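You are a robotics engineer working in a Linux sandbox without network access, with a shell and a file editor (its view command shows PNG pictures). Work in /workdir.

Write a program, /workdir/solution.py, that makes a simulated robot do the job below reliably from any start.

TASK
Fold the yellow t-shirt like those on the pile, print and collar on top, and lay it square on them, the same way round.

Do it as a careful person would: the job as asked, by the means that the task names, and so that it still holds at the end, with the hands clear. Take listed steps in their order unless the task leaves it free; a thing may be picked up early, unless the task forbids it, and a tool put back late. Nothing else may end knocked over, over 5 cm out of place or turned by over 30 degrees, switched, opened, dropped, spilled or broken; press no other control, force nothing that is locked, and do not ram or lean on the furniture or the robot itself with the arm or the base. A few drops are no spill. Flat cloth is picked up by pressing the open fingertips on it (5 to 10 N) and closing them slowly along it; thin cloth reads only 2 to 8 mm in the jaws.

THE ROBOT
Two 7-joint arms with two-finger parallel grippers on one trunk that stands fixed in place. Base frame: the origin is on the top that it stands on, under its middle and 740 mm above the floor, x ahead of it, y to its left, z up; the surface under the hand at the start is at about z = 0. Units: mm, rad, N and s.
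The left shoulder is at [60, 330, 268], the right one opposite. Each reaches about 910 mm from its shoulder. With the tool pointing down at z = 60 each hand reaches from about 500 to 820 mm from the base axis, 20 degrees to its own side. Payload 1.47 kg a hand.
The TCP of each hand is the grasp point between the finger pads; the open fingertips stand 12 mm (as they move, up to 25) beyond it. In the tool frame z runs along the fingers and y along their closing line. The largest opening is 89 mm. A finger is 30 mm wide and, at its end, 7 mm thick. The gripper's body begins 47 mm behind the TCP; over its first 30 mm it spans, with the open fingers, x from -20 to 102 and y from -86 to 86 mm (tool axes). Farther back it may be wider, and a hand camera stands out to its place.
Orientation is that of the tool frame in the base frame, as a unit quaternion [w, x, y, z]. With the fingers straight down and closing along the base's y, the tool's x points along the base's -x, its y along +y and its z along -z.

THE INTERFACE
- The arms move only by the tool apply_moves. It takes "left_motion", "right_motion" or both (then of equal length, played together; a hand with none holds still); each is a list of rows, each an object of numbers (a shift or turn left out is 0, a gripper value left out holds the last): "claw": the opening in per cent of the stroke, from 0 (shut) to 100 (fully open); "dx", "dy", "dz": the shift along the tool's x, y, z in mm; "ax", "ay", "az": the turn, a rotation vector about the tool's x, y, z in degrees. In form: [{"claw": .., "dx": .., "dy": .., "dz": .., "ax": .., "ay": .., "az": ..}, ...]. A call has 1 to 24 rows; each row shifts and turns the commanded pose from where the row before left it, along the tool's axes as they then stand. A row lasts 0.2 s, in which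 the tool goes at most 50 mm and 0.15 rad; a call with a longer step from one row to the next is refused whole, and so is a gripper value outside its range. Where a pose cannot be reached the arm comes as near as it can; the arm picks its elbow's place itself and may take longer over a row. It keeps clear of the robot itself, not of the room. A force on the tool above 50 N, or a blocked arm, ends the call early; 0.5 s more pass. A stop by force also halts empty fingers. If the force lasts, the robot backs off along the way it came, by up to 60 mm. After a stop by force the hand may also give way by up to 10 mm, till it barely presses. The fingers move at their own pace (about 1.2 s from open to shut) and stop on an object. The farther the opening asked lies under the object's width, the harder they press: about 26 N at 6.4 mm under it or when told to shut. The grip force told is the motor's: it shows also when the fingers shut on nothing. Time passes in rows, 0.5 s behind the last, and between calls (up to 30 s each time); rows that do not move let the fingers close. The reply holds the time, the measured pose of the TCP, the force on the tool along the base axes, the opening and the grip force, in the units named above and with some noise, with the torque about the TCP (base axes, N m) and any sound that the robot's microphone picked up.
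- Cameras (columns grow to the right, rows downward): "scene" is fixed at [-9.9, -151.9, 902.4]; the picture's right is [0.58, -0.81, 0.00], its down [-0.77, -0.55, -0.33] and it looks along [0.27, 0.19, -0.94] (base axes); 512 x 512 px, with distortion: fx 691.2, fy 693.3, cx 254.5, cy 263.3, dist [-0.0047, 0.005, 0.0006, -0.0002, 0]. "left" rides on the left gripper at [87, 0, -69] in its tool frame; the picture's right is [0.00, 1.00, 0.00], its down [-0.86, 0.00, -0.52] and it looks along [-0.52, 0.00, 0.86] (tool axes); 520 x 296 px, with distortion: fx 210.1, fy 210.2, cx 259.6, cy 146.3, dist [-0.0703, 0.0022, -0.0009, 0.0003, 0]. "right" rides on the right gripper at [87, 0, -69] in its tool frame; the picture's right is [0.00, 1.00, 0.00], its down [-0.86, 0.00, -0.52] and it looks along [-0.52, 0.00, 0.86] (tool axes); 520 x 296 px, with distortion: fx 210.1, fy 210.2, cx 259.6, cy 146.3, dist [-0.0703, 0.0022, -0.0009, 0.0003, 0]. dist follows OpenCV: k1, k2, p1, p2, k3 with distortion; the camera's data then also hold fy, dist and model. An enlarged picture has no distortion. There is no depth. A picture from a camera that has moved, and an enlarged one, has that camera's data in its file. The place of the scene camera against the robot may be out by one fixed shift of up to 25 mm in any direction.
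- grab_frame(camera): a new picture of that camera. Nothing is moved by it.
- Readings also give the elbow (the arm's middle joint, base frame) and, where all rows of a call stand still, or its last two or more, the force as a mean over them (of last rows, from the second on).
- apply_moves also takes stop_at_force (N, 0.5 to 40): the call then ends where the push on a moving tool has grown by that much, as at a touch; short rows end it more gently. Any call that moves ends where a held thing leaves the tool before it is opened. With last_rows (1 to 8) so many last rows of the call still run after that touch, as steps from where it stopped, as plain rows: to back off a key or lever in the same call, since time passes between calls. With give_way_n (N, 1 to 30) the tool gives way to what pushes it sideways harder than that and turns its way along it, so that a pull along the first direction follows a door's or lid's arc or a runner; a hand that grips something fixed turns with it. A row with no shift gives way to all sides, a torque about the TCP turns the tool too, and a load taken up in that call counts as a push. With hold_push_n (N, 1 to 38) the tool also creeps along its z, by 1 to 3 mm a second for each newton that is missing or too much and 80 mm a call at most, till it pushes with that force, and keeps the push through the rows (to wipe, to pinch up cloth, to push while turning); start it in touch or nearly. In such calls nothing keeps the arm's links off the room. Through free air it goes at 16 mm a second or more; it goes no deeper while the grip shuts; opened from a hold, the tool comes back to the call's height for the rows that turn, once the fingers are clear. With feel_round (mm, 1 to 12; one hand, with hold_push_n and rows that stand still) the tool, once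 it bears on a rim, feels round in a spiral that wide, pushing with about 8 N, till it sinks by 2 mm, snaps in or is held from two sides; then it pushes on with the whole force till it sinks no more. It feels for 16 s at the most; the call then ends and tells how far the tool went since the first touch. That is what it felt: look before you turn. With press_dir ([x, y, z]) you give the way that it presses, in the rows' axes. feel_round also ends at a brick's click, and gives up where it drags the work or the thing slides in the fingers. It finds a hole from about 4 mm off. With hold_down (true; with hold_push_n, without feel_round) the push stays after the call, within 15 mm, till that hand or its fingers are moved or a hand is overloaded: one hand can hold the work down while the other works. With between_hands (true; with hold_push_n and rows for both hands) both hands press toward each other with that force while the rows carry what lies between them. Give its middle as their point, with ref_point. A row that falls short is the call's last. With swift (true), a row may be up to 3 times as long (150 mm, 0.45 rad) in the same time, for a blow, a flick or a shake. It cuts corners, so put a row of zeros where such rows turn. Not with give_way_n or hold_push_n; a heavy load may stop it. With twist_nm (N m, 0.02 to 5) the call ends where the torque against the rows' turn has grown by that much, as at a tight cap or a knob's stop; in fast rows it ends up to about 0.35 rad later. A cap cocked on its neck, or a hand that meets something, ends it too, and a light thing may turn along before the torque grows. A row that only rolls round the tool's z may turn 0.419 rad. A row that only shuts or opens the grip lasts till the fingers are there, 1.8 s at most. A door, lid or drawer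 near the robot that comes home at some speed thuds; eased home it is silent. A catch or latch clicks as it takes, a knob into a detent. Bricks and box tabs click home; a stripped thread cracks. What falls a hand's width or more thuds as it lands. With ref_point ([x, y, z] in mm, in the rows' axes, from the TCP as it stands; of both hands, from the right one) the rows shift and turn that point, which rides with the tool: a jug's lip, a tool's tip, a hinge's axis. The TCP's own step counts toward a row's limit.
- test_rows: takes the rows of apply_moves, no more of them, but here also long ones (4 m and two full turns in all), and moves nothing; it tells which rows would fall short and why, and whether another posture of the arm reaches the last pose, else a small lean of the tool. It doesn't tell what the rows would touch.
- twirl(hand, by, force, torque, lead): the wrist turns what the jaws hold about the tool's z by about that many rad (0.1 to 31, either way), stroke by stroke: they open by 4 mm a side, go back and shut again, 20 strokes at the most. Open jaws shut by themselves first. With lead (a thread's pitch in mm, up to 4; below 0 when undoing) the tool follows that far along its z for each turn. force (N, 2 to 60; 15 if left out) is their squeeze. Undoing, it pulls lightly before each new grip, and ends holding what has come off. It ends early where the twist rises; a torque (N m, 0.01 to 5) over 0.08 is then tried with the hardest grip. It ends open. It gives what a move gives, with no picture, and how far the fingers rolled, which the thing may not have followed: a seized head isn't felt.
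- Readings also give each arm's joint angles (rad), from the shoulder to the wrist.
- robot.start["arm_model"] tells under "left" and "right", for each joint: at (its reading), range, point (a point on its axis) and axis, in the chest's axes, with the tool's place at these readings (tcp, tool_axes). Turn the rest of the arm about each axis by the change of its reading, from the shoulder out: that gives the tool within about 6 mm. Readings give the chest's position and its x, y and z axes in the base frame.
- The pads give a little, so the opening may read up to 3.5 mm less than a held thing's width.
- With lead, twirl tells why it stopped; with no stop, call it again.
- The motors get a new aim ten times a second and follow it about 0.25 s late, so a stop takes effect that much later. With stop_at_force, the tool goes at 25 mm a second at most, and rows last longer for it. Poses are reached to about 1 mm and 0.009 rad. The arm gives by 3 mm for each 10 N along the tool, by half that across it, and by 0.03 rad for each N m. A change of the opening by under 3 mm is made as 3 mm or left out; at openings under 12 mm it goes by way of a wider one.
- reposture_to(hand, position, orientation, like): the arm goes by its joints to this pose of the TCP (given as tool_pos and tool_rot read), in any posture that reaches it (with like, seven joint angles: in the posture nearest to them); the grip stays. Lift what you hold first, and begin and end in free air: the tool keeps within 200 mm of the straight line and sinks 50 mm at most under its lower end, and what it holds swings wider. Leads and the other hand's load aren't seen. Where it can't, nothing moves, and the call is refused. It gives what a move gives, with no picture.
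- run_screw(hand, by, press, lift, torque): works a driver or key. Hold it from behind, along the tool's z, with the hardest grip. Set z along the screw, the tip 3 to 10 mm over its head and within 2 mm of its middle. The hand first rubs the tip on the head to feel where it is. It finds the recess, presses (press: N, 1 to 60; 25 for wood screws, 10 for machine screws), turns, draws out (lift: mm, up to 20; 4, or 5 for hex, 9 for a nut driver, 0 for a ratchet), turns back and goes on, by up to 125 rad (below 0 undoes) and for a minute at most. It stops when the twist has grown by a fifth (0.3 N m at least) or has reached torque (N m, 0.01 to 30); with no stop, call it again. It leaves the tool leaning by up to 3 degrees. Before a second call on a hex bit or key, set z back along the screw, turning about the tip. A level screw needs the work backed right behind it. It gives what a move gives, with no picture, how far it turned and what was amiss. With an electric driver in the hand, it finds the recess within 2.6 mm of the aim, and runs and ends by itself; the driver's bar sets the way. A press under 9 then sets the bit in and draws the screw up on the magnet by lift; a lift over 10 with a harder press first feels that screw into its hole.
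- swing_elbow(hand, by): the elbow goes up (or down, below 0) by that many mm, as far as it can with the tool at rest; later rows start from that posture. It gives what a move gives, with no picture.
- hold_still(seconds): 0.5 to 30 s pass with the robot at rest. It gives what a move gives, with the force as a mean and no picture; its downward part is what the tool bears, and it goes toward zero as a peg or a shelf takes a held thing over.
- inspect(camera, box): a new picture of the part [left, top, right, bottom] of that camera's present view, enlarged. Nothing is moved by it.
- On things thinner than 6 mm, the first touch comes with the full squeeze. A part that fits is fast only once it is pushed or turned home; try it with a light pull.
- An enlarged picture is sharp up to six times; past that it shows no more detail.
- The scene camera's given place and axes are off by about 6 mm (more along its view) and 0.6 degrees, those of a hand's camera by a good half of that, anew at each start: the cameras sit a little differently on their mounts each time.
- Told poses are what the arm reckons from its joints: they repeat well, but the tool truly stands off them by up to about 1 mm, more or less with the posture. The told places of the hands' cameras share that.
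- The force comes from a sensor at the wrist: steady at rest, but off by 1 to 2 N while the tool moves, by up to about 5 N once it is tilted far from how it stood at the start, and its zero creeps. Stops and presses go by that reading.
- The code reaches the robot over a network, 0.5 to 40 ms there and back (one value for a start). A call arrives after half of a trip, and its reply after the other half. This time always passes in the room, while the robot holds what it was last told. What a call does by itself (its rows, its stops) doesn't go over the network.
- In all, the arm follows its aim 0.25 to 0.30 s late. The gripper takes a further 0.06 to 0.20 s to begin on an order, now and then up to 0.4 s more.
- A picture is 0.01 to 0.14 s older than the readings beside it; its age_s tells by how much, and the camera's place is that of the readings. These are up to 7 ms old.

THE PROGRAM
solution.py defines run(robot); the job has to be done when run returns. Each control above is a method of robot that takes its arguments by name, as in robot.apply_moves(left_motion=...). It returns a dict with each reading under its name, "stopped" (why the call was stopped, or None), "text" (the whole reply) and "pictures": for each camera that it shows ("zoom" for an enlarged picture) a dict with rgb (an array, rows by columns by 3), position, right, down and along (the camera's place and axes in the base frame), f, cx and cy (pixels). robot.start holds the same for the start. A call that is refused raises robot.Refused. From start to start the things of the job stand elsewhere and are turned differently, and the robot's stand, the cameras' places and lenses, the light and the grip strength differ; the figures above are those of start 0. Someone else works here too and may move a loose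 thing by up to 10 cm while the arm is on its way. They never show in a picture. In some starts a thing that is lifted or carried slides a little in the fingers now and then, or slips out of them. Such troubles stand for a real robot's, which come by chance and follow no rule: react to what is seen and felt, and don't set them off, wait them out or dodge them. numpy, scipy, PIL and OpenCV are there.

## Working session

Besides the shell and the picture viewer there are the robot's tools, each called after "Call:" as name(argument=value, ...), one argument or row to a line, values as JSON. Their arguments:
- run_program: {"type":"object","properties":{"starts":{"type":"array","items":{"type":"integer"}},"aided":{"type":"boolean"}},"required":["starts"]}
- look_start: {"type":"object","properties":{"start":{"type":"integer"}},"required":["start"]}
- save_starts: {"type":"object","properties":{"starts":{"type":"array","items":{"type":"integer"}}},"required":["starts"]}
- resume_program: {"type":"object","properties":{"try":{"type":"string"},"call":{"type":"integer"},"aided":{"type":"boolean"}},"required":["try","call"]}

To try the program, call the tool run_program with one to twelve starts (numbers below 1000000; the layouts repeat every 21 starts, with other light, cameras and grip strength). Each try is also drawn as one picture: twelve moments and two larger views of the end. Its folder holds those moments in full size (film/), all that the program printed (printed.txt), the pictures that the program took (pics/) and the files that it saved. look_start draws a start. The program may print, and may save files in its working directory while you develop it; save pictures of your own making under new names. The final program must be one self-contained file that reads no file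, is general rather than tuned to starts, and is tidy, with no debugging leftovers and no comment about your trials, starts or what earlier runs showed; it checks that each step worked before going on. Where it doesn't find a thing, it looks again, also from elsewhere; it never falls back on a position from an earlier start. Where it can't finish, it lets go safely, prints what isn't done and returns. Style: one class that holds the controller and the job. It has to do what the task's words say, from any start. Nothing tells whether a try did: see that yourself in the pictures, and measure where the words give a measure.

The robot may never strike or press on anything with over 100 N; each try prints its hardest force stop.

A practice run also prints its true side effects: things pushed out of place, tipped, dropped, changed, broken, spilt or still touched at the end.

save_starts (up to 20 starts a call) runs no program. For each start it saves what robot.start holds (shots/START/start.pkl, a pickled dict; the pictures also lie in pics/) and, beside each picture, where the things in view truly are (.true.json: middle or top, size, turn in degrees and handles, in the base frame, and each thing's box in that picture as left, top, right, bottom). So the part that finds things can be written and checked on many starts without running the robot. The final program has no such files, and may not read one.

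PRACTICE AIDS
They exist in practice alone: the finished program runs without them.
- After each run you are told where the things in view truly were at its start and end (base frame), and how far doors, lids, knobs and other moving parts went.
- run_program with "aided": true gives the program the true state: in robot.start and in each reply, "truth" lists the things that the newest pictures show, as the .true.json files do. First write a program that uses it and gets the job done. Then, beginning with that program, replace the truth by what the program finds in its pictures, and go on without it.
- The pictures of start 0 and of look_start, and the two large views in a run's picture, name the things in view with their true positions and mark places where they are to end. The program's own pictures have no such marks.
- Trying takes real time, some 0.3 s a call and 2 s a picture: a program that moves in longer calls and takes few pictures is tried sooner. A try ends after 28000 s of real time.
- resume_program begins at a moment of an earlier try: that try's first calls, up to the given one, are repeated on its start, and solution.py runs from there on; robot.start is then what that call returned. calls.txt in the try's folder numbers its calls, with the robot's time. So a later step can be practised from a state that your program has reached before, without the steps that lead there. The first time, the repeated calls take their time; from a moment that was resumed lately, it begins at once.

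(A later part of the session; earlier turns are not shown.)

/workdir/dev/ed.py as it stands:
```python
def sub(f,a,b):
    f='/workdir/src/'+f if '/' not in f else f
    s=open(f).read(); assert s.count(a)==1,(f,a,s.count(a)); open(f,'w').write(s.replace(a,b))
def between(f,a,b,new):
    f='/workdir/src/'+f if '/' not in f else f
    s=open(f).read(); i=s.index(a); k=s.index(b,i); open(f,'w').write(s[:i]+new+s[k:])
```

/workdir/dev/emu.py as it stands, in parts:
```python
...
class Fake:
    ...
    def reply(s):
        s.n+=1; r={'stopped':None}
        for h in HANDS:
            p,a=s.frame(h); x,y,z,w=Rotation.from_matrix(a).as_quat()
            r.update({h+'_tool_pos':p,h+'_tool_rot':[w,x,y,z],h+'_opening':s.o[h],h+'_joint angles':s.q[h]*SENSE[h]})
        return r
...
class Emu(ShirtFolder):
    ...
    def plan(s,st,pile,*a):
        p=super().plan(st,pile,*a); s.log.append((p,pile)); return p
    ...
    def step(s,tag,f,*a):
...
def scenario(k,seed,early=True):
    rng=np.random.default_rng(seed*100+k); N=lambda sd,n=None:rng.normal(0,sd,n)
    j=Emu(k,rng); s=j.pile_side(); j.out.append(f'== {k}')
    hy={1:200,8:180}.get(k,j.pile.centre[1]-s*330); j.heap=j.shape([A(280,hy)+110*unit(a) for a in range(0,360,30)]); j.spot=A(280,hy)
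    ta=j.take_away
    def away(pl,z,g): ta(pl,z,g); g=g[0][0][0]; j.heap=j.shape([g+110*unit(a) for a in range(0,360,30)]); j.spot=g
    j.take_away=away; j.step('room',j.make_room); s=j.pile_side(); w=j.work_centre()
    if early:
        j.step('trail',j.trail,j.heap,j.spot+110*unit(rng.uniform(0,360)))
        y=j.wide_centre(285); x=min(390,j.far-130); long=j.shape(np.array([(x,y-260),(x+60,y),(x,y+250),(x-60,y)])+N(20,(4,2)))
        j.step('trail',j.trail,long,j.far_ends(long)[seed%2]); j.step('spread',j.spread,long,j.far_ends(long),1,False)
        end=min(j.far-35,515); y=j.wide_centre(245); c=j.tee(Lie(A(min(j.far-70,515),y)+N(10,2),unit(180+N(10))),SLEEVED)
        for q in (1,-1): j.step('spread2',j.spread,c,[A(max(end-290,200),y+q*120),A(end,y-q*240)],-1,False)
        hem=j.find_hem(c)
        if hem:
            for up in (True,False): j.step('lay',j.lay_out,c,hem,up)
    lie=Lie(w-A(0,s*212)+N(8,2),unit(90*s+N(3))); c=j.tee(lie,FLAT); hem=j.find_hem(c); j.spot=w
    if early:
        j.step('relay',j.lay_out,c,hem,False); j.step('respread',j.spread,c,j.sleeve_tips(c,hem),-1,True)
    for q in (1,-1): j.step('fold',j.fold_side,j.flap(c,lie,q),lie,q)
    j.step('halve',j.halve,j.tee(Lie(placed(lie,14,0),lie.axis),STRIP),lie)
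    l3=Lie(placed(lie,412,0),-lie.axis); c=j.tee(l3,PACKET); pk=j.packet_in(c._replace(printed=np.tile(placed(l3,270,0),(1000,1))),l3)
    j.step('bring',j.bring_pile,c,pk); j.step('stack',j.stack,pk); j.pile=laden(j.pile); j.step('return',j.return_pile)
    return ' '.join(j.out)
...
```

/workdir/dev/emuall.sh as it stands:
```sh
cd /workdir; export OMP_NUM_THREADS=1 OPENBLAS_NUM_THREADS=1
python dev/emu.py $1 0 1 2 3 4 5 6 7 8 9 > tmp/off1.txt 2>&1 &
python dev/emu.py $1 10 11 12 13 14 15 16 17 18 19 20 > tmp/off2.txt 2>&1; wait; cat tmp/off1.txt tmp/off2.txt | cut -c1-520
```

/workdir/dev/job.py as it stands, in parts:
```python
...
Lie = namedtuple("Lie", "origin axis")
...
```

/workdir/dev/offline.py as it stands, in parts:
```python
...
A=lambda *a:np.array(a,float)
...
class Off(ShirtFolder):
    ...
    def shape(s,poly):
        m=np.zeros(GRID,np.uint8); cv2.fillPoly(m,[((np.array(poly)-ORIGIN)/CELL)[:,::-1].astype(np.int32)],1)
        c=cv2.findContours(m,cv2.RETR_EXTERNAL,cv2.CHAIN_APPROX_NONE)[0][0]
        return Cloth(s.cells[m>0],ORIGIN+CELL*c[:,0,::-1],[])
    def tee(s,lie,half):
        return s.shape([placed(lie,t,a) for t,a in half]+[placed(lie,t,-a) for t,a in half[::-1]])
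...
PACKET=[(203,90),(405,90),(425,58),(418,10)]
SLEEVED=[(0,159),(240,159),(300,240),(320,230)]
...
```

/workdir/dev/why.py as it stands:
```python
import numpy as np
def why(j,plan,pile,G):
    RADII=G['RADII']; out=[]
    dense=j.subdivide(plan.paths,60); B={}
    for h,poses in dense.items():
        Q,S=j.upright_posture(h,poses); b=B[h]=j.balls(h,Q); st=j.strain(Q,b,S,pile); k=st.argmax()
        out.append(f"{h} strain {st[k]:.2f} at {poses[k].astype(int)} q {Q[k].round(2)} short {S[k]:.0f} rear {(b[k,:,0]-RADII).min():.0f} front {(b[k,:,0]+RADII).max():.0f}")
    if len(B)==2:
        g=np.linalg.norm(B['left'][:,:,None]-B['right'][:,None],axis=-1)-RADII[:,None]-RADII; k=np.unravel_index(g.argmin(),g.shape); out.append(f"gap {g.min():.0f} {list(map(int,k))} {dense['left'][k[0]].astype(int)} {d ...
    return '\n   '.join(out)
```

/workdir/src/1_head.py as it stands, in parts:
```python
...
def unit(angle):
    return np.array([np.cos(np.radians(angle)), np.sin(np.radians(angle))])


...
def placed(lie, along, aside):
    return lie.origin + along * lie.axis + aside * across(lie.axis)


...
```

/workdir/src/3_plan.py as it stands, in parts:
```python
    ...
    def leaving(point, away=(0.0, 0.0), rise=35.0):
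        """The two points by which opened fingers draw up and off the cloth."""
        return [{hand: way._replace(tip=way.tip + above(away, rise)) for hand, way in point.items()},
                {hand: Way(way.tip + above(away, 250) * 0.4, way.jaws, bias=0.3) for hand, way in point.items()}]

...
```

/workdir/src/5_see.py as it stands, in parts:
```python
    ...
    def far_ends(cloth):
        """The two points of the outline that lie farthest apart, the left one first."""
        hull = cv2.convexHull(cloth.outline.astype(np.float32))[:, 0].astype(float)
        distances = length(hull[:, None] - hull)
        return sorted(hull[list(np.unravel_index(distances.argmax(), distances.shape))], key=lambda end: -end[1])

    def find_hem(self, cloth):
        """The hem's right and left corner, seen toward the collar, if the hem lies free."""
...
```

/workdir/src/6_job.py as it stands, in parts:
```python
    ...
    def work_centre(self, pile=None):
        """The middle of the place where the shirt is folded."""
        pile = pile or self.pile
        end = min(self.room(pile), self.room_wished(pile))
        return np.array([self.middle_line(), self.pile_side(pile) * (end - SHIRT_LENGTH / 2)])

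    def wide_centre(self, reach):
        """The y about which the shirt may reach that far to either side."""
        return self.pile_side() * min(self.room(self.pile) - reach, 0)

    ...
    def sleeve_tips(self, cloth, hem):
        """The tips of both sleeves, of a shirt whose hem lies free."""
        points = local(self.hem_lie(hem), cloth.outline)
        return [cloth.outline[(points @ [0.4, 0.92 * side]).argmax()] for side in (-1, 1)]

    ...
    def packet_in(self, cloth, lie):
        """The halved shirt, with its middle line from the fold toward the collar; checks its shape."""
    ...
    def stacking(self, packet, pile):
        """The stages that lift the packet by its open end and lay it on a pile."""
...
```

```bash
cd /workdir; cat dev/devjob.py; cat dev/ed.py; cat dev/load.py; cat solution.py; cat dev/offline.py | head -60; cat tmp/near.py
```

```text
import sys,time,pickle,glob,os,traceback
sys.path.insert(0,'/workdir/dev')
from job import *
np.set_printoptions(precision=1,suppress=True,linewidth=200)
class Proxy:
    def __init__(s,robot,n=0): s._r=robot; s.n=n; s.Refused=robot.Refused; s.start=robot.start; s.truth=robot.start.get('truth'); s.t=0
    def __getattr__(s,name):
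        f=getattr(s._r,name)
        def g(**k):
            s.n+=1; r=f(**k)
            if r.get('truth') and r.get('pictures'): s.truth=r['truth']
            s.t=r.get('t',s.t)
            return r
        return g
STATE=('far','ends','pile','home','spot','aim','holding','extra','stacked','mounts','misses','barred')
class Dev(ShirtFolder):
    def __init__(s,robot,resume=None):
        s.t0=time.time(); s.extra={}
        super().__init__(Proxy(robot,resume[1] if resume else 0))
        if resume:
            f=glob.glob('/workdir/runs/%s*/state_%03d.pkl'%resume)[0]
            for k,v in pickle.load(open(f,'rb')).items(): setattr(s,k,v)
    def save(s):
        pickle.dump({k:getattr(s,k) for k in STATE if hasattr(s,k)},open('state_%03d.pkl'%s.robot.n,'wb'))
    def note(s,*w):
        if getattr(s,'plans',0): w=w+('plans',*s.plans[-4:]); s.plans=[]
        with open('log.txt','a') as f: print(f'[{time.time()-s.t0:.0f}s t={s.robot.t:.0f} c{s.robot.n}]',*w,file=f)
    def command(s,name,**k):
        super().command(name,**k)
        q=s.now
        extra=[l for l in q['text'].split('\n') if not l.startswith(('left_','right_','chest','t:')) and 'joints allow' not in l and 'as much as was asked' not in l]
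        with open('moves.txt','a') as f:
            print(f'[{time.time()-s.t0:.0f}s t={s.robot.t:.0f} c{s.robot.n}]',name,{a:(len(b) if 'motion' in a else b) for a,b in k.items() if a not in('position','orientation','like')},*[f"{h[0]}:{np.round(s.measured(h)).astype(int).tolist()} F{q[h+'_wrist_force']} T{q[h+'_wrist_torque']} o{q[h+'_opening']} q3={q[h+'_joint angles'][2]:.1f} e{np.round(q[h+'_elbow']).astype(int).tolist()}" for h in HANDS],q['stopped'] or '',extra or '',file=f)
    def shirt_truth(s):
        return next((t for t in s.robot.truth or [] if t['name']=='yellow t-shirt'),None)
    def snap(s,hand,*a):
        p=super().snap(hand,*a); t=s.shirt_truth()
        n=len(glob.glob('pics/*.png'))
        pickle.dump(dict(picture=p[-1],view=p,truth=s.robot.truth,far=s.far,ends=s.ends,pile=s.pile),open('snap_%03d.pkl'%s.robot.n,'wb'))
        if t: s.note('  true',np.round(t['own_corners'])[:,:3].astype(int).tolist(),'neck',t['neck'],t['lies_open'])
        return p
    def peek(s,tag,cams=('left','right')):
        for c in cams: s.robot.grab_frame(camera=c)
        t=s.shirt_truth()
        if t: s.note('  peek',tag,np.round(t['own_corners'])[:,:3].astype(int).tolist(),'neck',t['neck'])
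    def release(s,*a,**k):
        look=s.stacked and len(s.holding)==2
        if look: s.peek('before release')
        super().release(*a,**k)
        if look: s.peek('after release')
    def plan(s,*a):
        p=super().plan(*a); s.plans=getattr(s,'plans',[])+[f'{p.cost:.0f}/{p.strain:.2f}']; return p
def traced(name,save=False):
    def f(s,*a,**k):
        if save: s.save()
        s.note('>',name,*[np.round(x) if isinstance(x,np.ndarray) else x for x in a if not isinstance(x,(Cloth,dict,Push,Packet))],*[x[:3] for x in a if isinstance(x,Push)])
        r=getattr(ShirtFolder,name)(s,*a,**k)
        if name in('find_pile','check_pile'): s.note('  pile',s.pile,round(s.far),np.round(s.ends))
        if name=='see_shirt': s.note('  area',len(r.points)*4,'print',len(r.printed)*4)
        if name=='stretch': s.note('  span',length((s.aim['left']-s.aim['right'])[:2]).round(),s.now['stopped'])
        if name=='pinch': s.note('  grip',[s.now[h+'_opening'] for h in a[0]])
        return r
    setattr(Dev,name,f)
for n in 'find_pile check_pile see_shirt return_pile'.split(): traced(n,True)
for n in 'halve tuck trail spread stretch lay_out fold_side stack shove bring_pile pinch take_away set_down'.split(): traced(n)
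def sub(f,a,b):
    f='/workdir/src/'+f if '/' not in f else f
    s=open(f).read(); assert s.count(a)==1,(f,a,s.count(a)); open(f,'w').write(s.replace(a,b))
def between(f,a,b,new):
    f='/workdir/src/'+f if '/' not in f else f
    s=open(f).read(); i=s.index(a); k=s.index(b,i); open(f,'w').write(s[:i]+new+s[k:])
import sys,glob,pickle; sys.path.insert(0,'/workdir/dev')
from job import *
np.set_printoptions(precision=1,suppress=True,linewidth=200)
def load(run,n,z=5.0):
    d=pickle.load(open(glob.glob('/workdir/runs/%s/snap_%03d.pkl'%(run,n))[0],'rb'))
    j=ShirtFolder.__new__(ShirtFolder); j.cells=ORIGIN+CELL*np.moveaxis(np.indices(GRID),0,-1)
    j.far,j.ends,j.pile=d['far'],d['ends'],d['pile']; j.misses=0; j.home=None; j.barred=set(); j.mounts={}; j.holding=set(); j.stacked=False
    j.aim={h:j.rest_pose(h) for h in HANDS}
    t=next((t for t in d['truth'] or [] if 'own_corners' in t),None)
    return j,j.cloth_in(d.get('view') or [d['picture']],z),t
import sys; sys.path.insert(0,'/workdir/dev')
from devjob import *
class Late(Exception): pass
class Timed(Dev):
    def make_room(s):
        if time.time()-s.t0>3000: raise Late()
        return super().make_room()
def run(robot):
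    j=Timed(robot)
    try: j.run()
    except Exception: j.note(traceback.format_exc())
    j.note('END'); j.save()
import sys,time; sys.path.insert(0,'/workdir/dev')
import job
from job import *
from cam import load
np.set_printoptions(precision=2,suppress=True,linewidth=170)
A=lambda *a:np.array(a,float)
LAY={0:(680,-900,600,265,-425,-96),1:(675,-620,880,204,-80,-104),2:(565,-510,990,221,534,91),3:(565,-715,780,318,348,111),4:(565,-790,685,351,310,89),5:(560,-800,700,326,253,120),6:(565,-480,1010,218,549,61),7:(565,-700,800,326,321,91),8:(665,-585,890,259,-148,-62),9:(565,-405,1100,290,692,75),10:(580,-900,590,277,111,79),11:(560,-700,800,364,349,76),12:(670,-790,700,287,-416,-79),13:(515,-450,1050,213,640,83),14:(530,-650,850,296,491,98),15:(462,-595,895,290,512,81),16:(565,-600,900,268,455,80),17:(565,-600,900,277,402,97),18:(565,-650,850,328,388,73),19:(462,-795,700,274,281,82),20:(562,-900,600,263,88,105)}
class Off(ShirtFolder):
    def __init__(s,k=4):
        s.cells = ORIGIN + CELL * np.moveaxis(np.indices(GRID), 0, -1)
        f,a,b,x,y,t=LAY[k]; s.far=f; s.ends=(a,b); s.pile=Pile(A(x,y),wrap(t+90),213,180,53); s.home=None; s.stacked=False; s.misses=0; s.barred=set(); s.mounts={}; s.holding=set(); s.aim={h:s.rest_pose(h) for h in HANDS}; s.log=[]
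    def plan(s,st,pile,*a):
        p=super().plan(st,pile,*a); s.log.append((p,pile)); return p
    def pinch(s,paths,claw=45,pinned=None,depth=0):
        s.tilt=''
        if depth:
            for hand,path in paths.items():
                level = path[-1] - path[-1, 5] * ROLL; sign=np.sign(tool_frame(level)[1][:2, 1] @ pinned); tilts = np.arange(0.0, 21.0, 2.0)
                joints, short = s.upright_posture(hand, level - np.outer(tilts, sign * ROLL)); ok=tilts[s.strain(joints, s.balls(hand, joints), short, None) < BEARABLE]
                s.tilt+=f' {hand[0]}{level[:5].astype(int).tolist()}t{ok.min(initial=99):.0f}-{ok.max(initial=-1):.0f}'.replace(', ',',')
    def peek(s): pass
    def settle(s,t): pass
    def hover(s,*a): pass
    def glide(s,p,*a,**k):
        for h in p: s.aim[h]=np.array(p[h][-1])
    def release(s,*a): pass
    def command(s,*a,**k): pass
    def stretch(s,m): pass
    def check_pile(s): pass
    def shove(s,p,n):
        a=s.pile.centre; super().shove(p,n); print('   shove',a.round(),s.pile.centre.round(),p.hand,p.pose[3:5].round())
    def crease_seen(s,*a): pass
    def report(s,tag,verbose=.45):
        from why import why
        out=f"{tag}:"+','.join(f"{p.cost:.0f}/{p.strain:.2f}" for p,_ in s.log[-4:])
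        if s.log and min(p.strain for p,_ in s.log)>verbose:
            p,pile=min(s.log,key=lambda a:a[0].strain); p=p._replace(paths={h:np.vstack([q[h] for q in p.paths]) for h in p.paths[0]})
            out+='\n   '+why(s,p,pile,vars(job))+'\n  '
        out+=getattr(s,'tilt',''); s.tilt=''
        s.log=[]; return out
    def shape(s,poly):
        m=np.zeros(GRID,np.uint8); cv2.fillPoly(m,[((np.array(poly)-ORIGIN)/CELL)[:,::-1].astype(np.int32)],1)
        c=cv2.findContours(m,cv2.RETR_EXTERNAL,cv2.CHAIN_APPROX_NONE)[0][0]
        return Cloth(s.cells[m>0],ORIGIN+CELL*c[:,0,::-1],[])
    def tee(s,lie,half):
        return s.shape([placed(lie,t,a) for t,a in half]+[placed(lie,t,-a) for t,a in half[::-1]])
FLAT=[(0,159),(240,159),(250,190),(350,190),(385,135),(425,58),(418,10)]
STRIP=[(0,90),(405,90),(425,58),(418,10)]
PACKET=[(203,90),(405,90),(425,58),(418,10)]
SLEEVED=[(0,159),(240,159),(300,240),(320,230)]
def attempt(f,*a):
    try: return f(*a)
    except Mishap as m: print('MISHAP',m)
if __name__=='__main__':
  for k in map(int,sys.argv[1:]):
    t=time.time(); j=Off(k); o=[f'== {k}']; s=j.pile_side()
    hy={1:200,8:180}.get(k,j.pile.centre[1]-s*330); heap=j.shape([A(300,hy)+110*unit(a) for a in range(0,360,30)])
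    j.heap=heap; j.spot=A(300,hy); j.see_shirt=lambda:j.heap
    def ta(pl,z,g): g=g[0][0][0]; j.heap=j.shape([g+110*unit(a) for a in range(0,360,30)]); j.spot=g; o.append(f'aside {g}')
    j.take_away=ta
import sys,re; sys.path.insert(0,'/workdir/dev')
from load import *
import job
from why import why
j,c,t=load('050_start78',119); hem=j.find_hem(c); lie=j.spread_lie(c,hem); print(lie,j.work_centre(),t['own_corners'])
j,c,t=load('050_start78',135)
for side in (1,-1):
    flap=j.flap(c,lie,side)
    if not flap: continue
    print(flap); inward=-side*across(lie.axis)
    for dx in (0,10,20,30,45):
        f={h:(p+[dx*(h=='left'),0],cr) for h,(p,cr) in flap.items()}
        starts = {hand: place - 6 * inward for hand, (place, _) in f.items()}
        picks = {hand: local(lie, start + 17 * inward) * [1, side] for hand, start in starts.items()}
        ways = {hand: max(2 * (picks[hand][1] - crease) - SIDE_BEND - 20, 35) + 17 for hand, (_, crease) in f.items()}
        p=j.plan(j.turning(starts,ways,inward),j.pile); print(dx,starts,p.cost,p.strain)
        print(why(j,p._replace(paths={h:np.vstack([q[h] for q in p.paths]) for h in p.paths[0]}),j.pile,vars(job)))
```

```bash
cd /workdir; ls runs | tail -14; ls runs/050_start72 | head -20; head -c 2500 runs/050_start72/calls.txt; ls runs/050_start72/pics | head -8; cat runs/050_start72/pics/$(ls runs/050_start72/pics | grep json | sed -n 8p) | head -c 1200; du -sh runs; df -h /workdir | tail -1
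```

```text
048_start58
049_start58
050_start64
050_start66
050_start70
050_start72
050_start73
050_start74
050_start75
050_start77
050_start78
050_start80
050_start81
050_start82
calls.txt
film
film.png
log.txt
moves.txt
pics
printed.txt
snap_011.pkl
snap_014.pkl
snap_017.pkl
snap_020.pkl
snap_023.pkl
snap_026.pkl
snap_029.pkl
snap_032.pkl
snap_046.pkl
snap_058.pkl
snap_073.pkl
snap_088.pkl
snap_105.pkl
1 1.0 s hold_still
2 4.2 s reposture_to
3 8.0 s reposture_to
4 10.0 s apply_moves
5 10.0 s grab_frame
6 10.0 s grab_frame
7 12.8 s reposture_to
8 15.3 s reposture_to
9 17.3 s apply_moves
10 17.3 s grab_frame
11 17.3 s inspect
12 19.1 s reposture_to
13 19.1 s grab_frame
14 19.2 s inspect
15 23.8 s reposture_to
16 23.8 s grab_frame
17 23.8 s inspect
18 28.1 s reposture_to
19 28.1 s grab_frame
20 28.1 s inspect
21 29.4 s reposture_to
22 29.4 s grab_frame
23 29.4 s inspect
24 31.8 s reposture_to
25 31.8 s grab_frame
26 31.8 s inspect
27 34.0 s reposture_to
28 34.0 s grab_frame
29 34.0 s inspect
30 36.5 s reposture_to
31 36.5 s grab_frame
32 36.5 s inspect
33 40.5 s reposture_to
34 42.1 s apply_moves
35 43.5 s apply_moves
36 46.3 s apply_moves
37 51.7 s apply_moves
38 53.5 s apply_moves
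39 55.5 s reposture_to
40 58.2 s apply_moves
41 60.0 s apply_moves
42 61.2 s apply_moves
43 64.3 s reposture_to
44 65.9 s apply_moves
45 65.9 s grab_frame
46 65.9 s inspect
47 69.9 s reposture_to
48 71.3 s apply_moves
49 72.4 s apply_moves
50 78.4 s apply_moves
51 83.9 s apply_moves
52 87.9 s apply_moves
53 90.5 s apply_moves
54 92.5 s apply_moves
55 95.5 s reposture_to
56 97.1 s apply_moves
57 97.1 s grab_frame
58 97.1 s inspect
59 100.8 s reposture_to
60 102.8 s reposture_to
61 105.1 s apply_moves
62 106.3 s apply_moves
63 108.5 s apply_moves
64 110.8 s apply_moves
65 112.0 s apply_moves
66 116.6 s apply_moves
67 118.4 s apply_moves
68 119.5 s apply_moves
69 121.5 s reposture_to
70 123.5 s reposture_to
71 125.1 s apply_moves
72 125.1 s grab_frame
73 125.1 s inspect
74 130.5 s reposture_to
75 132.5 s reposture_to
76 134.1 s apply_moves
77 135.4 s apply_moves
78 137.4 s apply_moves
79 141.2 s apply_moves
80 142.7 s apply_moves
81 148.1 s apply_moves
82 149.8 s apply_moves
83 151.0 s apply_moves
84 153.2 s reposture_to
85 156.5 s reposture_to
86 158.1 s apply_moves
87 158.1 s grab_frame
88 158.1 s inspect
89 161.8 s reposture_to
90 163.7 s reposture_to
91 165.2 s apply_moves
92 166.4 s apply_moves
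93 169.0 s apply_moves
94 172.6 s apply_moves
95 176.5 s apply_moves
96 178.0 s reposture_to
97 180.0 s hold_still
98 185.4 s apply_moves
99 187.2 s apply_moves
100 189.1 s apply_moves
101 191.0 s reposture_to
102 193.4 s reposture_to
103 195.2 s apply_moves
104 195.2 s grab_frame
105 195.2 s inspect
106 198.1 s reposture_to
107 200.0 s reposture_to
108 201.6 s apply_moves
109 203.6 s apply_moves
110 205.5 s apply_moves
111 207.5 s apply_moves
112 207.5 s grab_frame
113 207.6 s grab_fra000_left.json
000_left.png
000_right.json
000_right.png
000_scene.json
000_scene.png
006_left.json
006_left.png
{"position": [334.5, 677.6, 470.5], "right": [-0.7088, -0.7055, 0.001], "down": [-0.7, 0.7034, 0.1235], "along": [-0.0879, 0.0869, -0.9924], "f": 210.1, "cx": 259.6, "cy": 146.3, "fy": 210.2, "dist": [-0.0703, 0.0022, -0.0009, 0.0003, 0], "model": "radial", "age_s": 0.052}2.3G	runs
/dev/vda        252G  3.8G   78G   5% /
```

```bash
cd /workdir; cat > tmp/e1.py <<'EOF'
import sys; sys.path.insert(0,'/workdir/dev')
from ed import *
f='/workdir/dev/emu.py'
sub(f,"r={'stopped':None}","r={'stopped':None,'t':0}")
between(f,"        j.step('trail',j.trail,long","    lie=Lie(w-A(0,s*212)","""        j.step('trail',j.trail,long,j.far_ends(long)[seed%2]); out=j.far>545; j.step('spread',j.spread,long,j.far_ends(long),out)
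        outer=min(j.far-65,520); y=j.wide_centre(245); c=j.tee(Lie(A(min(j.far-70,515),y)+N(10,2),unit(180+N(10))),SLEEVED)
        heldx,freex=(outer,max(outer-290,200)) if out else (max(outer-295,200),outer+N(10))
        for q in (1,-1):
            ends=[A(freex,y+q*rng.uniform(0,130)),A(heldx,y-q*240)]; cc=j.shape([ends[0],ends[1],A(heldx,y+q*240)]); j.step('spread2',j.spread,cc,ends)
        hem=j.find_hem(c)
        if hem:
            for up in (True,False): j.faces_up=lambda c,h:up; j.step('lay',j.lay_out,c,hem)
""")
sub(f,"j.step('relay',j.lay_out,c,hem,False); j.step('respread',j.spread,c,j.sleeve_tips(c,hem),-1,True)","j.faces_up=lambda c,h:False; j.step('relay',j.lay_out,c,hem); j.step('respread',j.spread,c,j.sleeve_tips(c,hem))")
EOF
python tmp/e1.py; time bash dev/emuall.sh 3
```

```text
== 0 room trail:1/0.00 trail:1/0.00 spread:2/0.00 spread2:2/0.00 spread2:2/0.00 lay:11/0.00 lay:9/0.00 relay:10/0.06 respread:2/0.00 fold:6/0.06 fold:9/0.30 halve:14/0.07 bring:10/0.05 stack:54/0.19 return 11s
== 1 [l>[323 417]] room:1/0.00 trail:0/0.00 trail:0/0.00 spread:2/0.00 spread2:2/0.00 spread2:2/0.00 lay:11/0.00 lay:8/0.03 relay:9/0.00 respread:3/0.00 fold:8/0.21 fold:5/0.04 halve:15/0.13 bring:25/0.20 stack:43/0.20 [l>[198 -87]] return 18s
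== 2 room trail:0/0.00 trail:0/0.00 spread:2/0.00 spread2:2/0.00 spread2:2/0.00 lay:9/0.00 lay:9/0.03 relay:8/0.00 respread:3/0.00 fold:8/0.05 fold:5/0.01 halve:20/0.08 bring:87/1.07 stack:87/1.07 !!the arms cannot reach in stack:1396>best_plan:417 l[153, 524, 360, 0, -11, 0] q[ 1.4  -0.92 -0.    2.32 -0.21  1.71  1.36] r[400, -440, 260, 0, 0, 0] q[-0.31 -0.41 -0.    2.28 -0.    1.28 -0.31]
   left strain 0.00 at [ 90 590  86 -74   0   0] q [ 1.46 -0.56  0.    2.91  0.    0.79  2.75] short 0 rear -50 front 154
   right strain 1.07 at [ 92 454  86 -59  60 -24] q [1.26 1.21 0.   0.85 1.23 1.15 1.45] short 1 rear -18 front 348
   gap 26 [26, 17, 14] [289 188 291 -34  12  -6] [401 112 291 -41  24   0]
 return 15s
== 3 room trail:1/0.00 trail:0/0.00 spread:2/0.00 spread2:2/0.01 spread2:3/0.00 lay:7/0.01 lay:10/0.01 relay:7/0.02 respread:3/0.02 fold:10/0.10 fold:5/0.03 halve:26/0.07 bring:7/0.00 stack:30/0.04 return 14s
== 4 room trail:0/0.00 trail:0/0.00 spread:2/0.00 spread2:2/0.01 spread2:3/0.01 lay:7/0.01 lay:10/0.02 relay:7/0.05 respread:3/0.01 fold:12/0.12 fold:5/0.03 halve:13/0.02 bring:7/0.00 stack:23/0.01 return 12s
== 5 [r>[392 297]] [l>[362 349]] room:7/0.00 trail:1/0.00 trail:0/0.00 spread:2/0.00 spread2:2/0.01 spread2:3/0.01 lay:7/0.02 lay:10/0.01 relay:6/0.02 respread:3/0.01 fold:10/0.10 fold:5/0.02 halve:14/0.04 bring:7/0.02 stack:39/0.04 [l>[392 297]] [l>[322 257]] return 22s
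== 6 room trail:0/0.00 trail:0/0.00 spread:2/0.00 spread2:2/0.00 spread2:2/0.00 lay:9/0.00 lay:10/0.03 relay:8/0.00 respread:3/0.00 fold:9/0.25 fold:5/0.01 halve:20/0.26 [l>[373 461]] bring:7/0.00 stack:37/0.02 [l>[216 548]] return 15s
== 7 room trail:0/0.00 trail:0/0.00 spread:2/0.00 spread2:2/0.00 spread2:3/0.00 lay:7/0.01 lay:10/0.03 relay:7/0.01 respread:3/0.00 fold:10/0.31 fold:5/0.03 halve:33/0.46 bring:7/0.06 stack:26/0.01 return 10s
== 8 [r>[ 363 -348]] room:26/0.33 trail:1/0.00 trail:1/0.00 spread:2/0.00 spread2:2/0.00 spread2:2/0.00 lay:7/0.03 lay:10/0.00 relay:7/0.01 respread:3/0.00 fold:5/0.04 fold:7/0.03 halve:11/0.05 bring:22/0.11 stack:39/0.11 [r>[ 260 -154]] return 17s
== 9 room trail:1/0.00 trail:0/0.00 spread:2/0.00 spread2:2/0.00 spread2:2/0.00 lay:9/0.00 lay:9/0.03 relay:8/0.01 respread:3/0.00 fold:8/0.21 fold:5/0.02 halve:21/0.19 [l>[391 664]] [l>[344 490]] bring:7/0.00 stack:35/0.06 [l>[391 664]] [l>[294 689]] return 23s
== 10 [l>[326 371]] room:7/0.00 trail:7/0.05 trail:0/0.00 spread:2/0.00 spread2:2/0.00 spread2:3/0.00 lay:9/0.10 lay:9/0.03 relay:7/0.00 respread:3/0.00 fold:8/0.20 fold:5/0.03 halve:12/0.04 bring:7/0.00 stack:29/0.09 [l>[276 115]] return 14s
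== 11 room trail:0/0.00 trail:0/0.00 spread:2/0.00 spread2:2/0.00 spread2:3/0.00 lay:7/0.03 lay:9/0.04 relay:7/0.03 respread:3/0.00 fold:12/0.13 fold:5/0.01 halve:25/0.28 bring:7/0.00 stack:26/0.02 return 10s
== 12 room trail:1/0.00 trail:1/0.00 spread:2/0.00 spread2:2/0.00 spread2:2/0.00 lay:11/0.01 lay:8/0.01 relay:9/0.00 respread:2/0.00 fold:6/0.06 fold:7/0.17 halve:11/0.03 bring:9/0.00 stack:40/0.19 return 11s
== 13 room trail:3/0.06 trail:0/0.00 spread:2/0.00 spread2:7/0.01 spread2:7/0.01 lay:7/0.01 lay:11/0.04 relay:7/0.01 respread:4/0.04 fold:13/0.10 fold:5/0.02 halve:21/0.22 [l>[377 619]] [l>[345 361]] bring:16/0.39 stack:36/0.39 [l>[377 619]] [l>[218 638]] return 27s
== 14 room trail:3/0.11 trail:0/0.00 spread:2/0.00 spread2:7/0.01 spread2:7/0.02 lay:8/0.01 lay:10/0.06 relay:7/0.01 respread:2/0.00 fold:10/0.31 fold:6/0.04 halve:13/0.09 bring:8/0.03 stack:33/0.07 return 14s
== 15 room trail:0/0.00 trail:0/0.00 spread:2/0.00 spread2:7/0.03 spread2:7/0.02 lay:8/0.02 lay:17/0.16 relay:8/0.02 respread:3/0.01 fold:14/0.11 fold:6/0.00 halve:18/0.07 bring:20/0.36 stack:56/0.36 return 14s
== 16 room trail:2/0.01 trail:0/0.00 spread:2/0.00 spread2:3/0.02 spread2:2/0.00 lay:8/0.01 lay:9/0.03 relay:7/0.00 respread:2/0.00 fold:7/0.19 fold:6/0.04 halve:15/0.15 bring:7/0.00 stack:41/0.06 return 9s
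== 17 room trail:0/0.00 trail:0/0.00 spread:2/0.00 spread2:2/0.00 spread2:2/0.00 lay:9/0.00 lay:9/0.03 relay:7/0.00 respread:3/0.00 fold:6/0.18 fold:5/0.03 halve:11/0.02 bring:7/0.00 stack:34/0.07 return 10s
== 18 room trail:1/0.00 trail:0/0.00 spread:2/0.00 spread2:2/0.00 spread2:3/0.00 lay:9/0.00 lay:9/0.03 relay:7/0.00 respread:3/0.00 fold:7/0.21 fold:5/0.03 halve:11/0.02 bring:7/0.00 stack:31/0.12 return 11s
== 19 [l>[278 363]] room:16/0.33 trail:1/0.00 trail:2/0.06 spread:3/0.06 spread2:10/0.10 spread2:5/0.09 lay:8/0.03 lay:20/0.12 relay:8/0.03 respread:3/0.01 fold:13/0.12 fold:6/0.00 halve:19/0.13 bring:16/0.32 stack:44/0.32 [l>[267 284]] return 14s
== 20 [r>[292  -3]] [l>[427  33]] [l>[339 362]] room:7/0.01 trail:8/0.10 trail:0/0.00 spread:2/0.00 spread2:2/0.00 spread2:3/0.00 lay:8/0.02 lay:9/0.02 relay:7/0.00 respread:3/0.00 fold:8/0.03 fold:5/0.02 halve:25/0.26 bring:7/0.00 stack:27/0.09 [l>[402 130]] [l>[266  94]] return 22s
real	2m38.836s
user	4m57.696s
sys	0m13.938s
```

```bash
cd /workdir; cat > tmp/l2.py <<'EOF'
import sys; sys.path.insert(0,'/workdir/dev')
from emu import *
from why import why
rng=np.random.default_rng(1)
for i in range(8):
    j=Emu(2,rng); s=1; w=j.work_centre()
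    lie=Lie(w-A(0,s*212)+rng.normal(0,8,2),unit(90*s+rng.normal(0,3)))
    l3=Lie(placed(lie,412,0),-lie.axis); c=j.tee(l3,PACKET); pk=j.packet_in(c._replace(printed=np.tile(placed(l3,270,0),(1000,1))),l3)
    st=j.stacking(pk,j.pile); o=[]
    for away in (60,45,30,0):
        st[-1]=j.leaving(st[-2][-1],away*unit(j.pile.collar),0)
        p=j.plan(st,j.pile); o.append(f'{p.cost:.0f}/{p.strain:.2f}')
    print(j.pile.centre.round(),pk.length,o,p.paths[-2]['right'][-1].round())
EOF
python tmp/l2.py; grep -h "pile Pile" runs/*_start{2,23,44}/log.txt | cut -c1-200 | tail -8;  grep -H -A3 "> stack" runs/*_start{2,23,44}/log.txt | cut -c1-200 | tail -20
```

```text
[224. 535.] 223.6275282512265 ['70/0.59', '69/1.04', '54/0.17', '50/0.03'] [158. 466.  86. -74.  48. -24.]
[223. 535.] 222.834772961207 ['72/0.62', '71/1.10', '56/0.19', '51/0.03'] [156. 466.  86. -74.  48. -24.]
[220. 532.] 221.51959688530684 ['77/0.78', '85/0.59', '74/0.30', '51/0.07'] [154. 463.  86. -74.  48. -24.]
[220. 534.] 222.2343456785058 ['76/0.74', '91/0.78', '84/0.65', '51/0.05'] [154. 465.  86. -74.  48. -24.]
[213. 533.] 222.2217697172911 ['89/1.09', '73/0.49', '83/0.55', '52/0.05'] [146. 465.  86. -74.  48. -24.]
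[217. 532.] 221.3403436037329 ['85/0.97', '69/0.39', '85/0.71', '53/0.11'] [150. 463.  86. -74.  48. -24.]
[214. 535.] 222.5005776152996 ['87/0.96', '73/0.47', '80/0.44', '55/0.13'] [148. 466.  86. -74.  48. -24.]
[217. 534.] 222.78062502811943 ['82/0.89', '69/0.42', '78/0.38', '53/0.09'] [150. 465.  86. -74.  48. -24.]
[58s t=36 c29]   pile Pile(centre=array([221.6, 534.6]), collar=np.float64(-178.78112483024597), length=np.float64(215.31385015630957), width=np.float64(181.53468667885898), top=np.float64(60.53542115
[1920s t=284 c155]   pile Pile(centre=array([221.5, 533.6]), collar=np.float64(-178.78112483024597), length=np.float64(215.2285503165705), width=np.float64(182.21495821444515), top=np.float64(60.53542
[1940s t=296 c162]   pile Pile(centre=array([242., 532.]), collar=np.float64(-180.0), length=np.float64(214.0), width=np.float64(182.0), top=np.float64(60.53542115378289), mark=array([-41.8,  -0.5])) 
[1966s t=310 c169]   pile Pile(centre=array([275., 530.]), collar=np.float64(-180.0), length=np.float64(216.0), width=np.float64(182.0), top=np.float64(60.53542115378289), mark=array([-42.1,  -0.8])) 
[2491s t=373 c198]   pile Pile(centre=array([207.9, 542.4]), collar=np.float64(-174.6106882095337), length=np.float64(236.731498737004), width=np.float64(201.76727249939313), top=np.float64(60.5354211
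[69s t=44 c30]   pile Pile(centre=array([223.6, 534.9]), collar=np.float64(-178.8308606147766), length=np.float64(215.22229565255256), width=np.float64(181.18995345709527), top=np.float64(58.570275447
[63s t=41 c29]   pile Pile(centre=array([223.4, 533. ]), collar=np.float64(-178.8065105676651), length=np.float64(214.79265937351943), width=np.float64(180.88884950518), top=np.float64(59.273332156881
[1473s t=278 c157]   pile Pile(centre=array([223.2, 532.9]), collar=np.float64(-178.8065105676651), length=np.float64(214.79265937351943), width=np.float64(180.88884950518), top=np.float64(59.27333215
runs/042_start2/log.txt:[1966s t=310 c169] > stack plans 24/0.10
runs/042_start2/log.txt-[1968s t=310 c169] > pinch 46 [-0.  1.] 2.6 plans 29/0.06
runs/042_start2/log.txt-[2037s t=325 c174]   grip [6.7, 5.5]
runs/042_start2/log.txt-[2421s t=358 c191]   true [[240, 507, 64], [187, 565, 64], [339, 623, 85], [320, 457, 63]] neck [168.0, 526.0, 64.0] 0.25
--
runs/047_start44/log.txt:[1473s t=278 c157] > stack plans 51/0.43
runs/047_start44/log.txt-[1474s t=278 c157] > pinch 64 [-0.  1.] 10.0 plans 55/0.43
runs/047_start44/log.txt-[1540s t=291 c163]   grip [8.4, 8.0]
runs/047_start44/log.txt-[1713s t=301 c166] MISHAP the cloth slipped out
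```

```bash
cd /workdir; python tmp/near.py 2>&1 | cut -c1-200 | head -40
```

```text
Lie(origin=array([ 285.7, -217.3]), axis=array([-0.,  1.])) [285.   0.] [[438.0, -209.0, 16.0], [154.0, -206.0, 16.0], [47.0, 101.0, 6.0], [487.0, 122.0, -33.0]]
{'right': (array([ 154.6, -201.6]), np.float64(85.93985419422566)), 'left': (array([ 93.8, 105.7]), np.float64(90.93985419422566))}
0 {'right': array([ 148.6, -201.8]), 'left': array([ 87.8, 105.4])} 22.25935300994491 0.48392016769050067
right strain 0.13 at [ 150 -201    3   92   21    4] q [ 1.1 -0.3  0.   3.  -0.1  0.8 -0.4] short 0 rear -46 front 222
   left strain 0.48 at [ 87 105   0 -72  12   0] q [-1.4 -0.2 -0.   2.9 -0.1  0.6 -0.1] short 0 rear -37 front 158
   gap 32 [0, 17, 17] [ 88 101 110 -87  12 -12] [ 190 -140  110   92   12    0]
10 {'right': array([ 148.6, -201.8]), 'left': array([ 97.8, 105.4])} 16.05672263534918 0.16099627217100437
right strain 0.13 at [ 150 -201    3   92   21    4] q [ 1.1 -0.3  0.   3.  -0.1  0.8 -0.4] short 0 rear -46 front 222
   left strain 0.16 at [ 97 105   0 -72  12   0] q [-1.4 -0.2 -0.   2.9 -0.   0.6 -0.1] short 0 rear -37 front 168
   gap 36 [0, 17, 17] [ 98 103 110 -87   0 -12] [ 190 -140  110   92   12    0]
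20 {'right': array([ 148.6, -201.8]), 'left': array([107.8, 105.4])} 14.253454590837341 0.12955732368134837
right strain 0.13 at [ 150 -201    3   92   21    4] q [ 1.1 -0.3  0.   3.  -0.1  0.8 -0.4] short 0 rear -46 front 222
   left strain 0.02 at [155 107  52 -87   0 -12] q [-1.  -0.4 -0.   2.9 -0.3  0.8  0.7] short 1 rear -69 front 262
   gap 31 [0, 17, 17] [107 105 110 -87   0 -12] [ 190 -140  110   92   12    0]
30 {'right': array([ 148.6, -201.8]), 'left': array([117.8, 105.4])} 12.95591518679302 0.12955732368134837
right strain 0.13 at [ 150 -201    3   92   21    4] q [ 1.1 -0.3  0.   3.  -0.1  0.8 -0.4] short 0 rear -46 front 222
   left strain 0.03 at [155 106  43 -87   0 -12] q [-1.  -0.4 -0.   2.9 -0.3  0.7  0.7] short 1 rear -64 front 262
   gap 38 [4, 17, 17] [117 105  18 -87  12   0] [ 155 -191   18   92   20    4]
45 {'right': array([ 148.6, -201.8]), 'left': array([132.8, 105.4])} 13.23054985501515 0.12955732368134837
right strain 0.13 at [ 150 -201    3   92   21    4] q [ 1.1 -0.3  0.   3.  -0.1  0.8 -0.4] short 0 rear -46 front 222
   left strain 0.03 at [158 106  33 -87   0 -12] q [-1.  -0.3 -0.   2.9 -0.3  0.7  0.8] short 1 rear -56 front 265
   gap 32 [3, 17, 17] [132 105  36 -87  12   0] [ 162 -181   36   92   16    8]
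```

```bash
cd /workdir; tail -22 runs/047_start44/log.txt | cut -c1-220; grep -E " c16[3-9]\]" runs/047_start44/moves.txt | cut -c1-420; ls runs | grep -E "start(2|23|44|65)$"
```

```text
[1322s t=243 c140]   true [[383, -209, 9], [324, -212, 23], [321, 114, 37], [419, 99, 30]] neck [364.0, 202.0, 2.0] 0.52
[1322s t=243 c140] > halve Lie(origin=array([ 350.5, -221.6]), axis=array([0., 1.]))
[1322s t=243 c140] halve [404.1 411.1] [-76.8  60.8]
[1323s t=243 c140] > pinch 46 [-0. -1.] 5.0 plans 21/0.14 12/0.04
[1363s t=258 c146]   grip [4.3, 3.2]
[1466s t=274 c154]   true [[386, -213, 9], [324, -214, 20], [330, -108, 11], [412, -86, 11]] neck [361.0, -213.0, 19.0] 0.26
[1466s t=274 c154] packet [-5.4  1.7] crooked -0.5729050793789916 print [53.6 -0.6] neck -8.437143750544493
[1466s t=274 c154] picks 185.66027695479931 [-73.4  76.4] 211.82005850202387
[1466s t=274 c154] > bring_pile
[1466s t=274 c154] > check_pile
[1472s t=278 c157]   true [[386, -213, 9], [324, -214, 20], [330, -108, 11], [412, -86, 11]] neck [361.0, -213.0, 19.0] 0.26
[1473s t=278 c157]   pile Pile(centre=array([223.2, 532.9]), collar=np.float64(-178.8065105676651), length=np.float64(214.79265937351943), width=np.float64(180.88884950518), top=np.float64(59.27333215688168), mark=array(
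[1473s t=278 c157] > stack plans 51/0.43
[1474s t=278 c157] > pinch 64 [-0.  1.] 10.0 plans 55/0.43
[1540s t=291 c163]   grip [8.4, 8.0]
[1713s t=301 c166] MISHAP the cloth slipped out
[1713s t=301 c166] > set_down [[(array([390., 320.]), 540), (array([390. , 106.7]), 360), (array([ 390. , -106.7]), 180), (array([ 390., -320.]), 25)], [(array([ 390., -320.]), 540), (array([ 390. , -106.7]), 360), (arra
[1717s t=301 c168]   peek before release [[367, 295, 126], [310, 282, 291], [270, 276, 196], [289, 294, 61]] neck [322.0, 302.0, 261.0]
[1756s t=304 c172]   peek after release [[333, 266, 113], [310, 280, 291], [261, 292, 197], [281, 321, 62]] neck [322.0, 289.0, 260.0]
[2063s t=326 c179] > return_pile plans 0/0.00
[2068s t=328 c180] END
[2074s t=331 c184]   true [[412, -165, 30], [360, -326, 36], [352, -248, 11], [296, -136, 18]] neck [343.0, -310.0, 30.0] 0.25
[1540s t=291 c163] apply_moves {'right_motion': 1} l:[282, -172, 8, 2, -1, 20] F[0.3, -0.5, 4.1] T[-0.08, 0.02, 0.01] o8.4 q3=-0.0 e[145, 100, 438] r:[430, -170, 11, 1, 12, 20] F[0.2, 0.2, 1.8] T[0.07, 0.1, 0.01] o8.0 q3=0.1 e[181, -306, 539]  
[1567s t=292 c164] apply_moves {'left_motion': 4, 'right_motion': 4} l:[280, -162, 92, 1, 0, 0] F[0.1, 0.6, 0.1] T[-0.06, -0.06, 0.01] o8.0 q3=0.0 e[124, 193, 524] r:[431, -160, 93, 1, 12, 12] F[-0.3, -0.3, -0.5] T[0.03, 0.04, -0.01] o7.1 q3=0.1 e[130, -310, 557]  
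[1643s t=298 c165] apply_moves {'left_motion': 24, 'right_motion': 24} l:[285, 166, 280, 15, -2, 3] F[0.9, -0.6, 0.2] T[-0.1, -0.03, -0.1] o7.6 q3=-0.1 e[-40, 435, 528] r:[411, 87, 281, -32, 12, 0] F[-0.5, 0.4, -0.4] T[0.1, 0.09, 0.02] o6.9 q3=0.3 e[162, -250, 536]  
[1713s t=301 c166] apply_moves {'left_motion': 23, 'right_motion': 23} l:[292, 261, 280, 118, -12, 12] F[0.3, 0.1, -0.3] T[-0.08, -0.02, -0.01] o6.9 q3=0.0 e[-40, 352, 548] r:[401, 156, 281, -43, 12, 0] F[0.1, -0.1, -0.1] T[0.03, 0.03, 0.0] o0.0 q3=0.3 e[179, -217, 517] stopped in row 15 (right hand): the held thing left the tool; the commanded pose is now the measured one ['stopped in row 15 (right hand): the held t
[1740s t=303 c169] apply_moves {'right_motion': 3} l:[292, 260, 280, 118, -12, 12] F[0.0, 0.5, -0.4] T[-0.12, -0.04, -0.02] o6.9 q3=0.0 e[-40, 352, 548] r:[401, 156, 281, -43, 12, 0] F[0.1, -0.1, -0.1] T[0.02, 0.04, 0.01] o36.0 q3=0.3 e[179, -217, 517]  
006_start2
039_start2
042_start2
046_start23
047_start44
```

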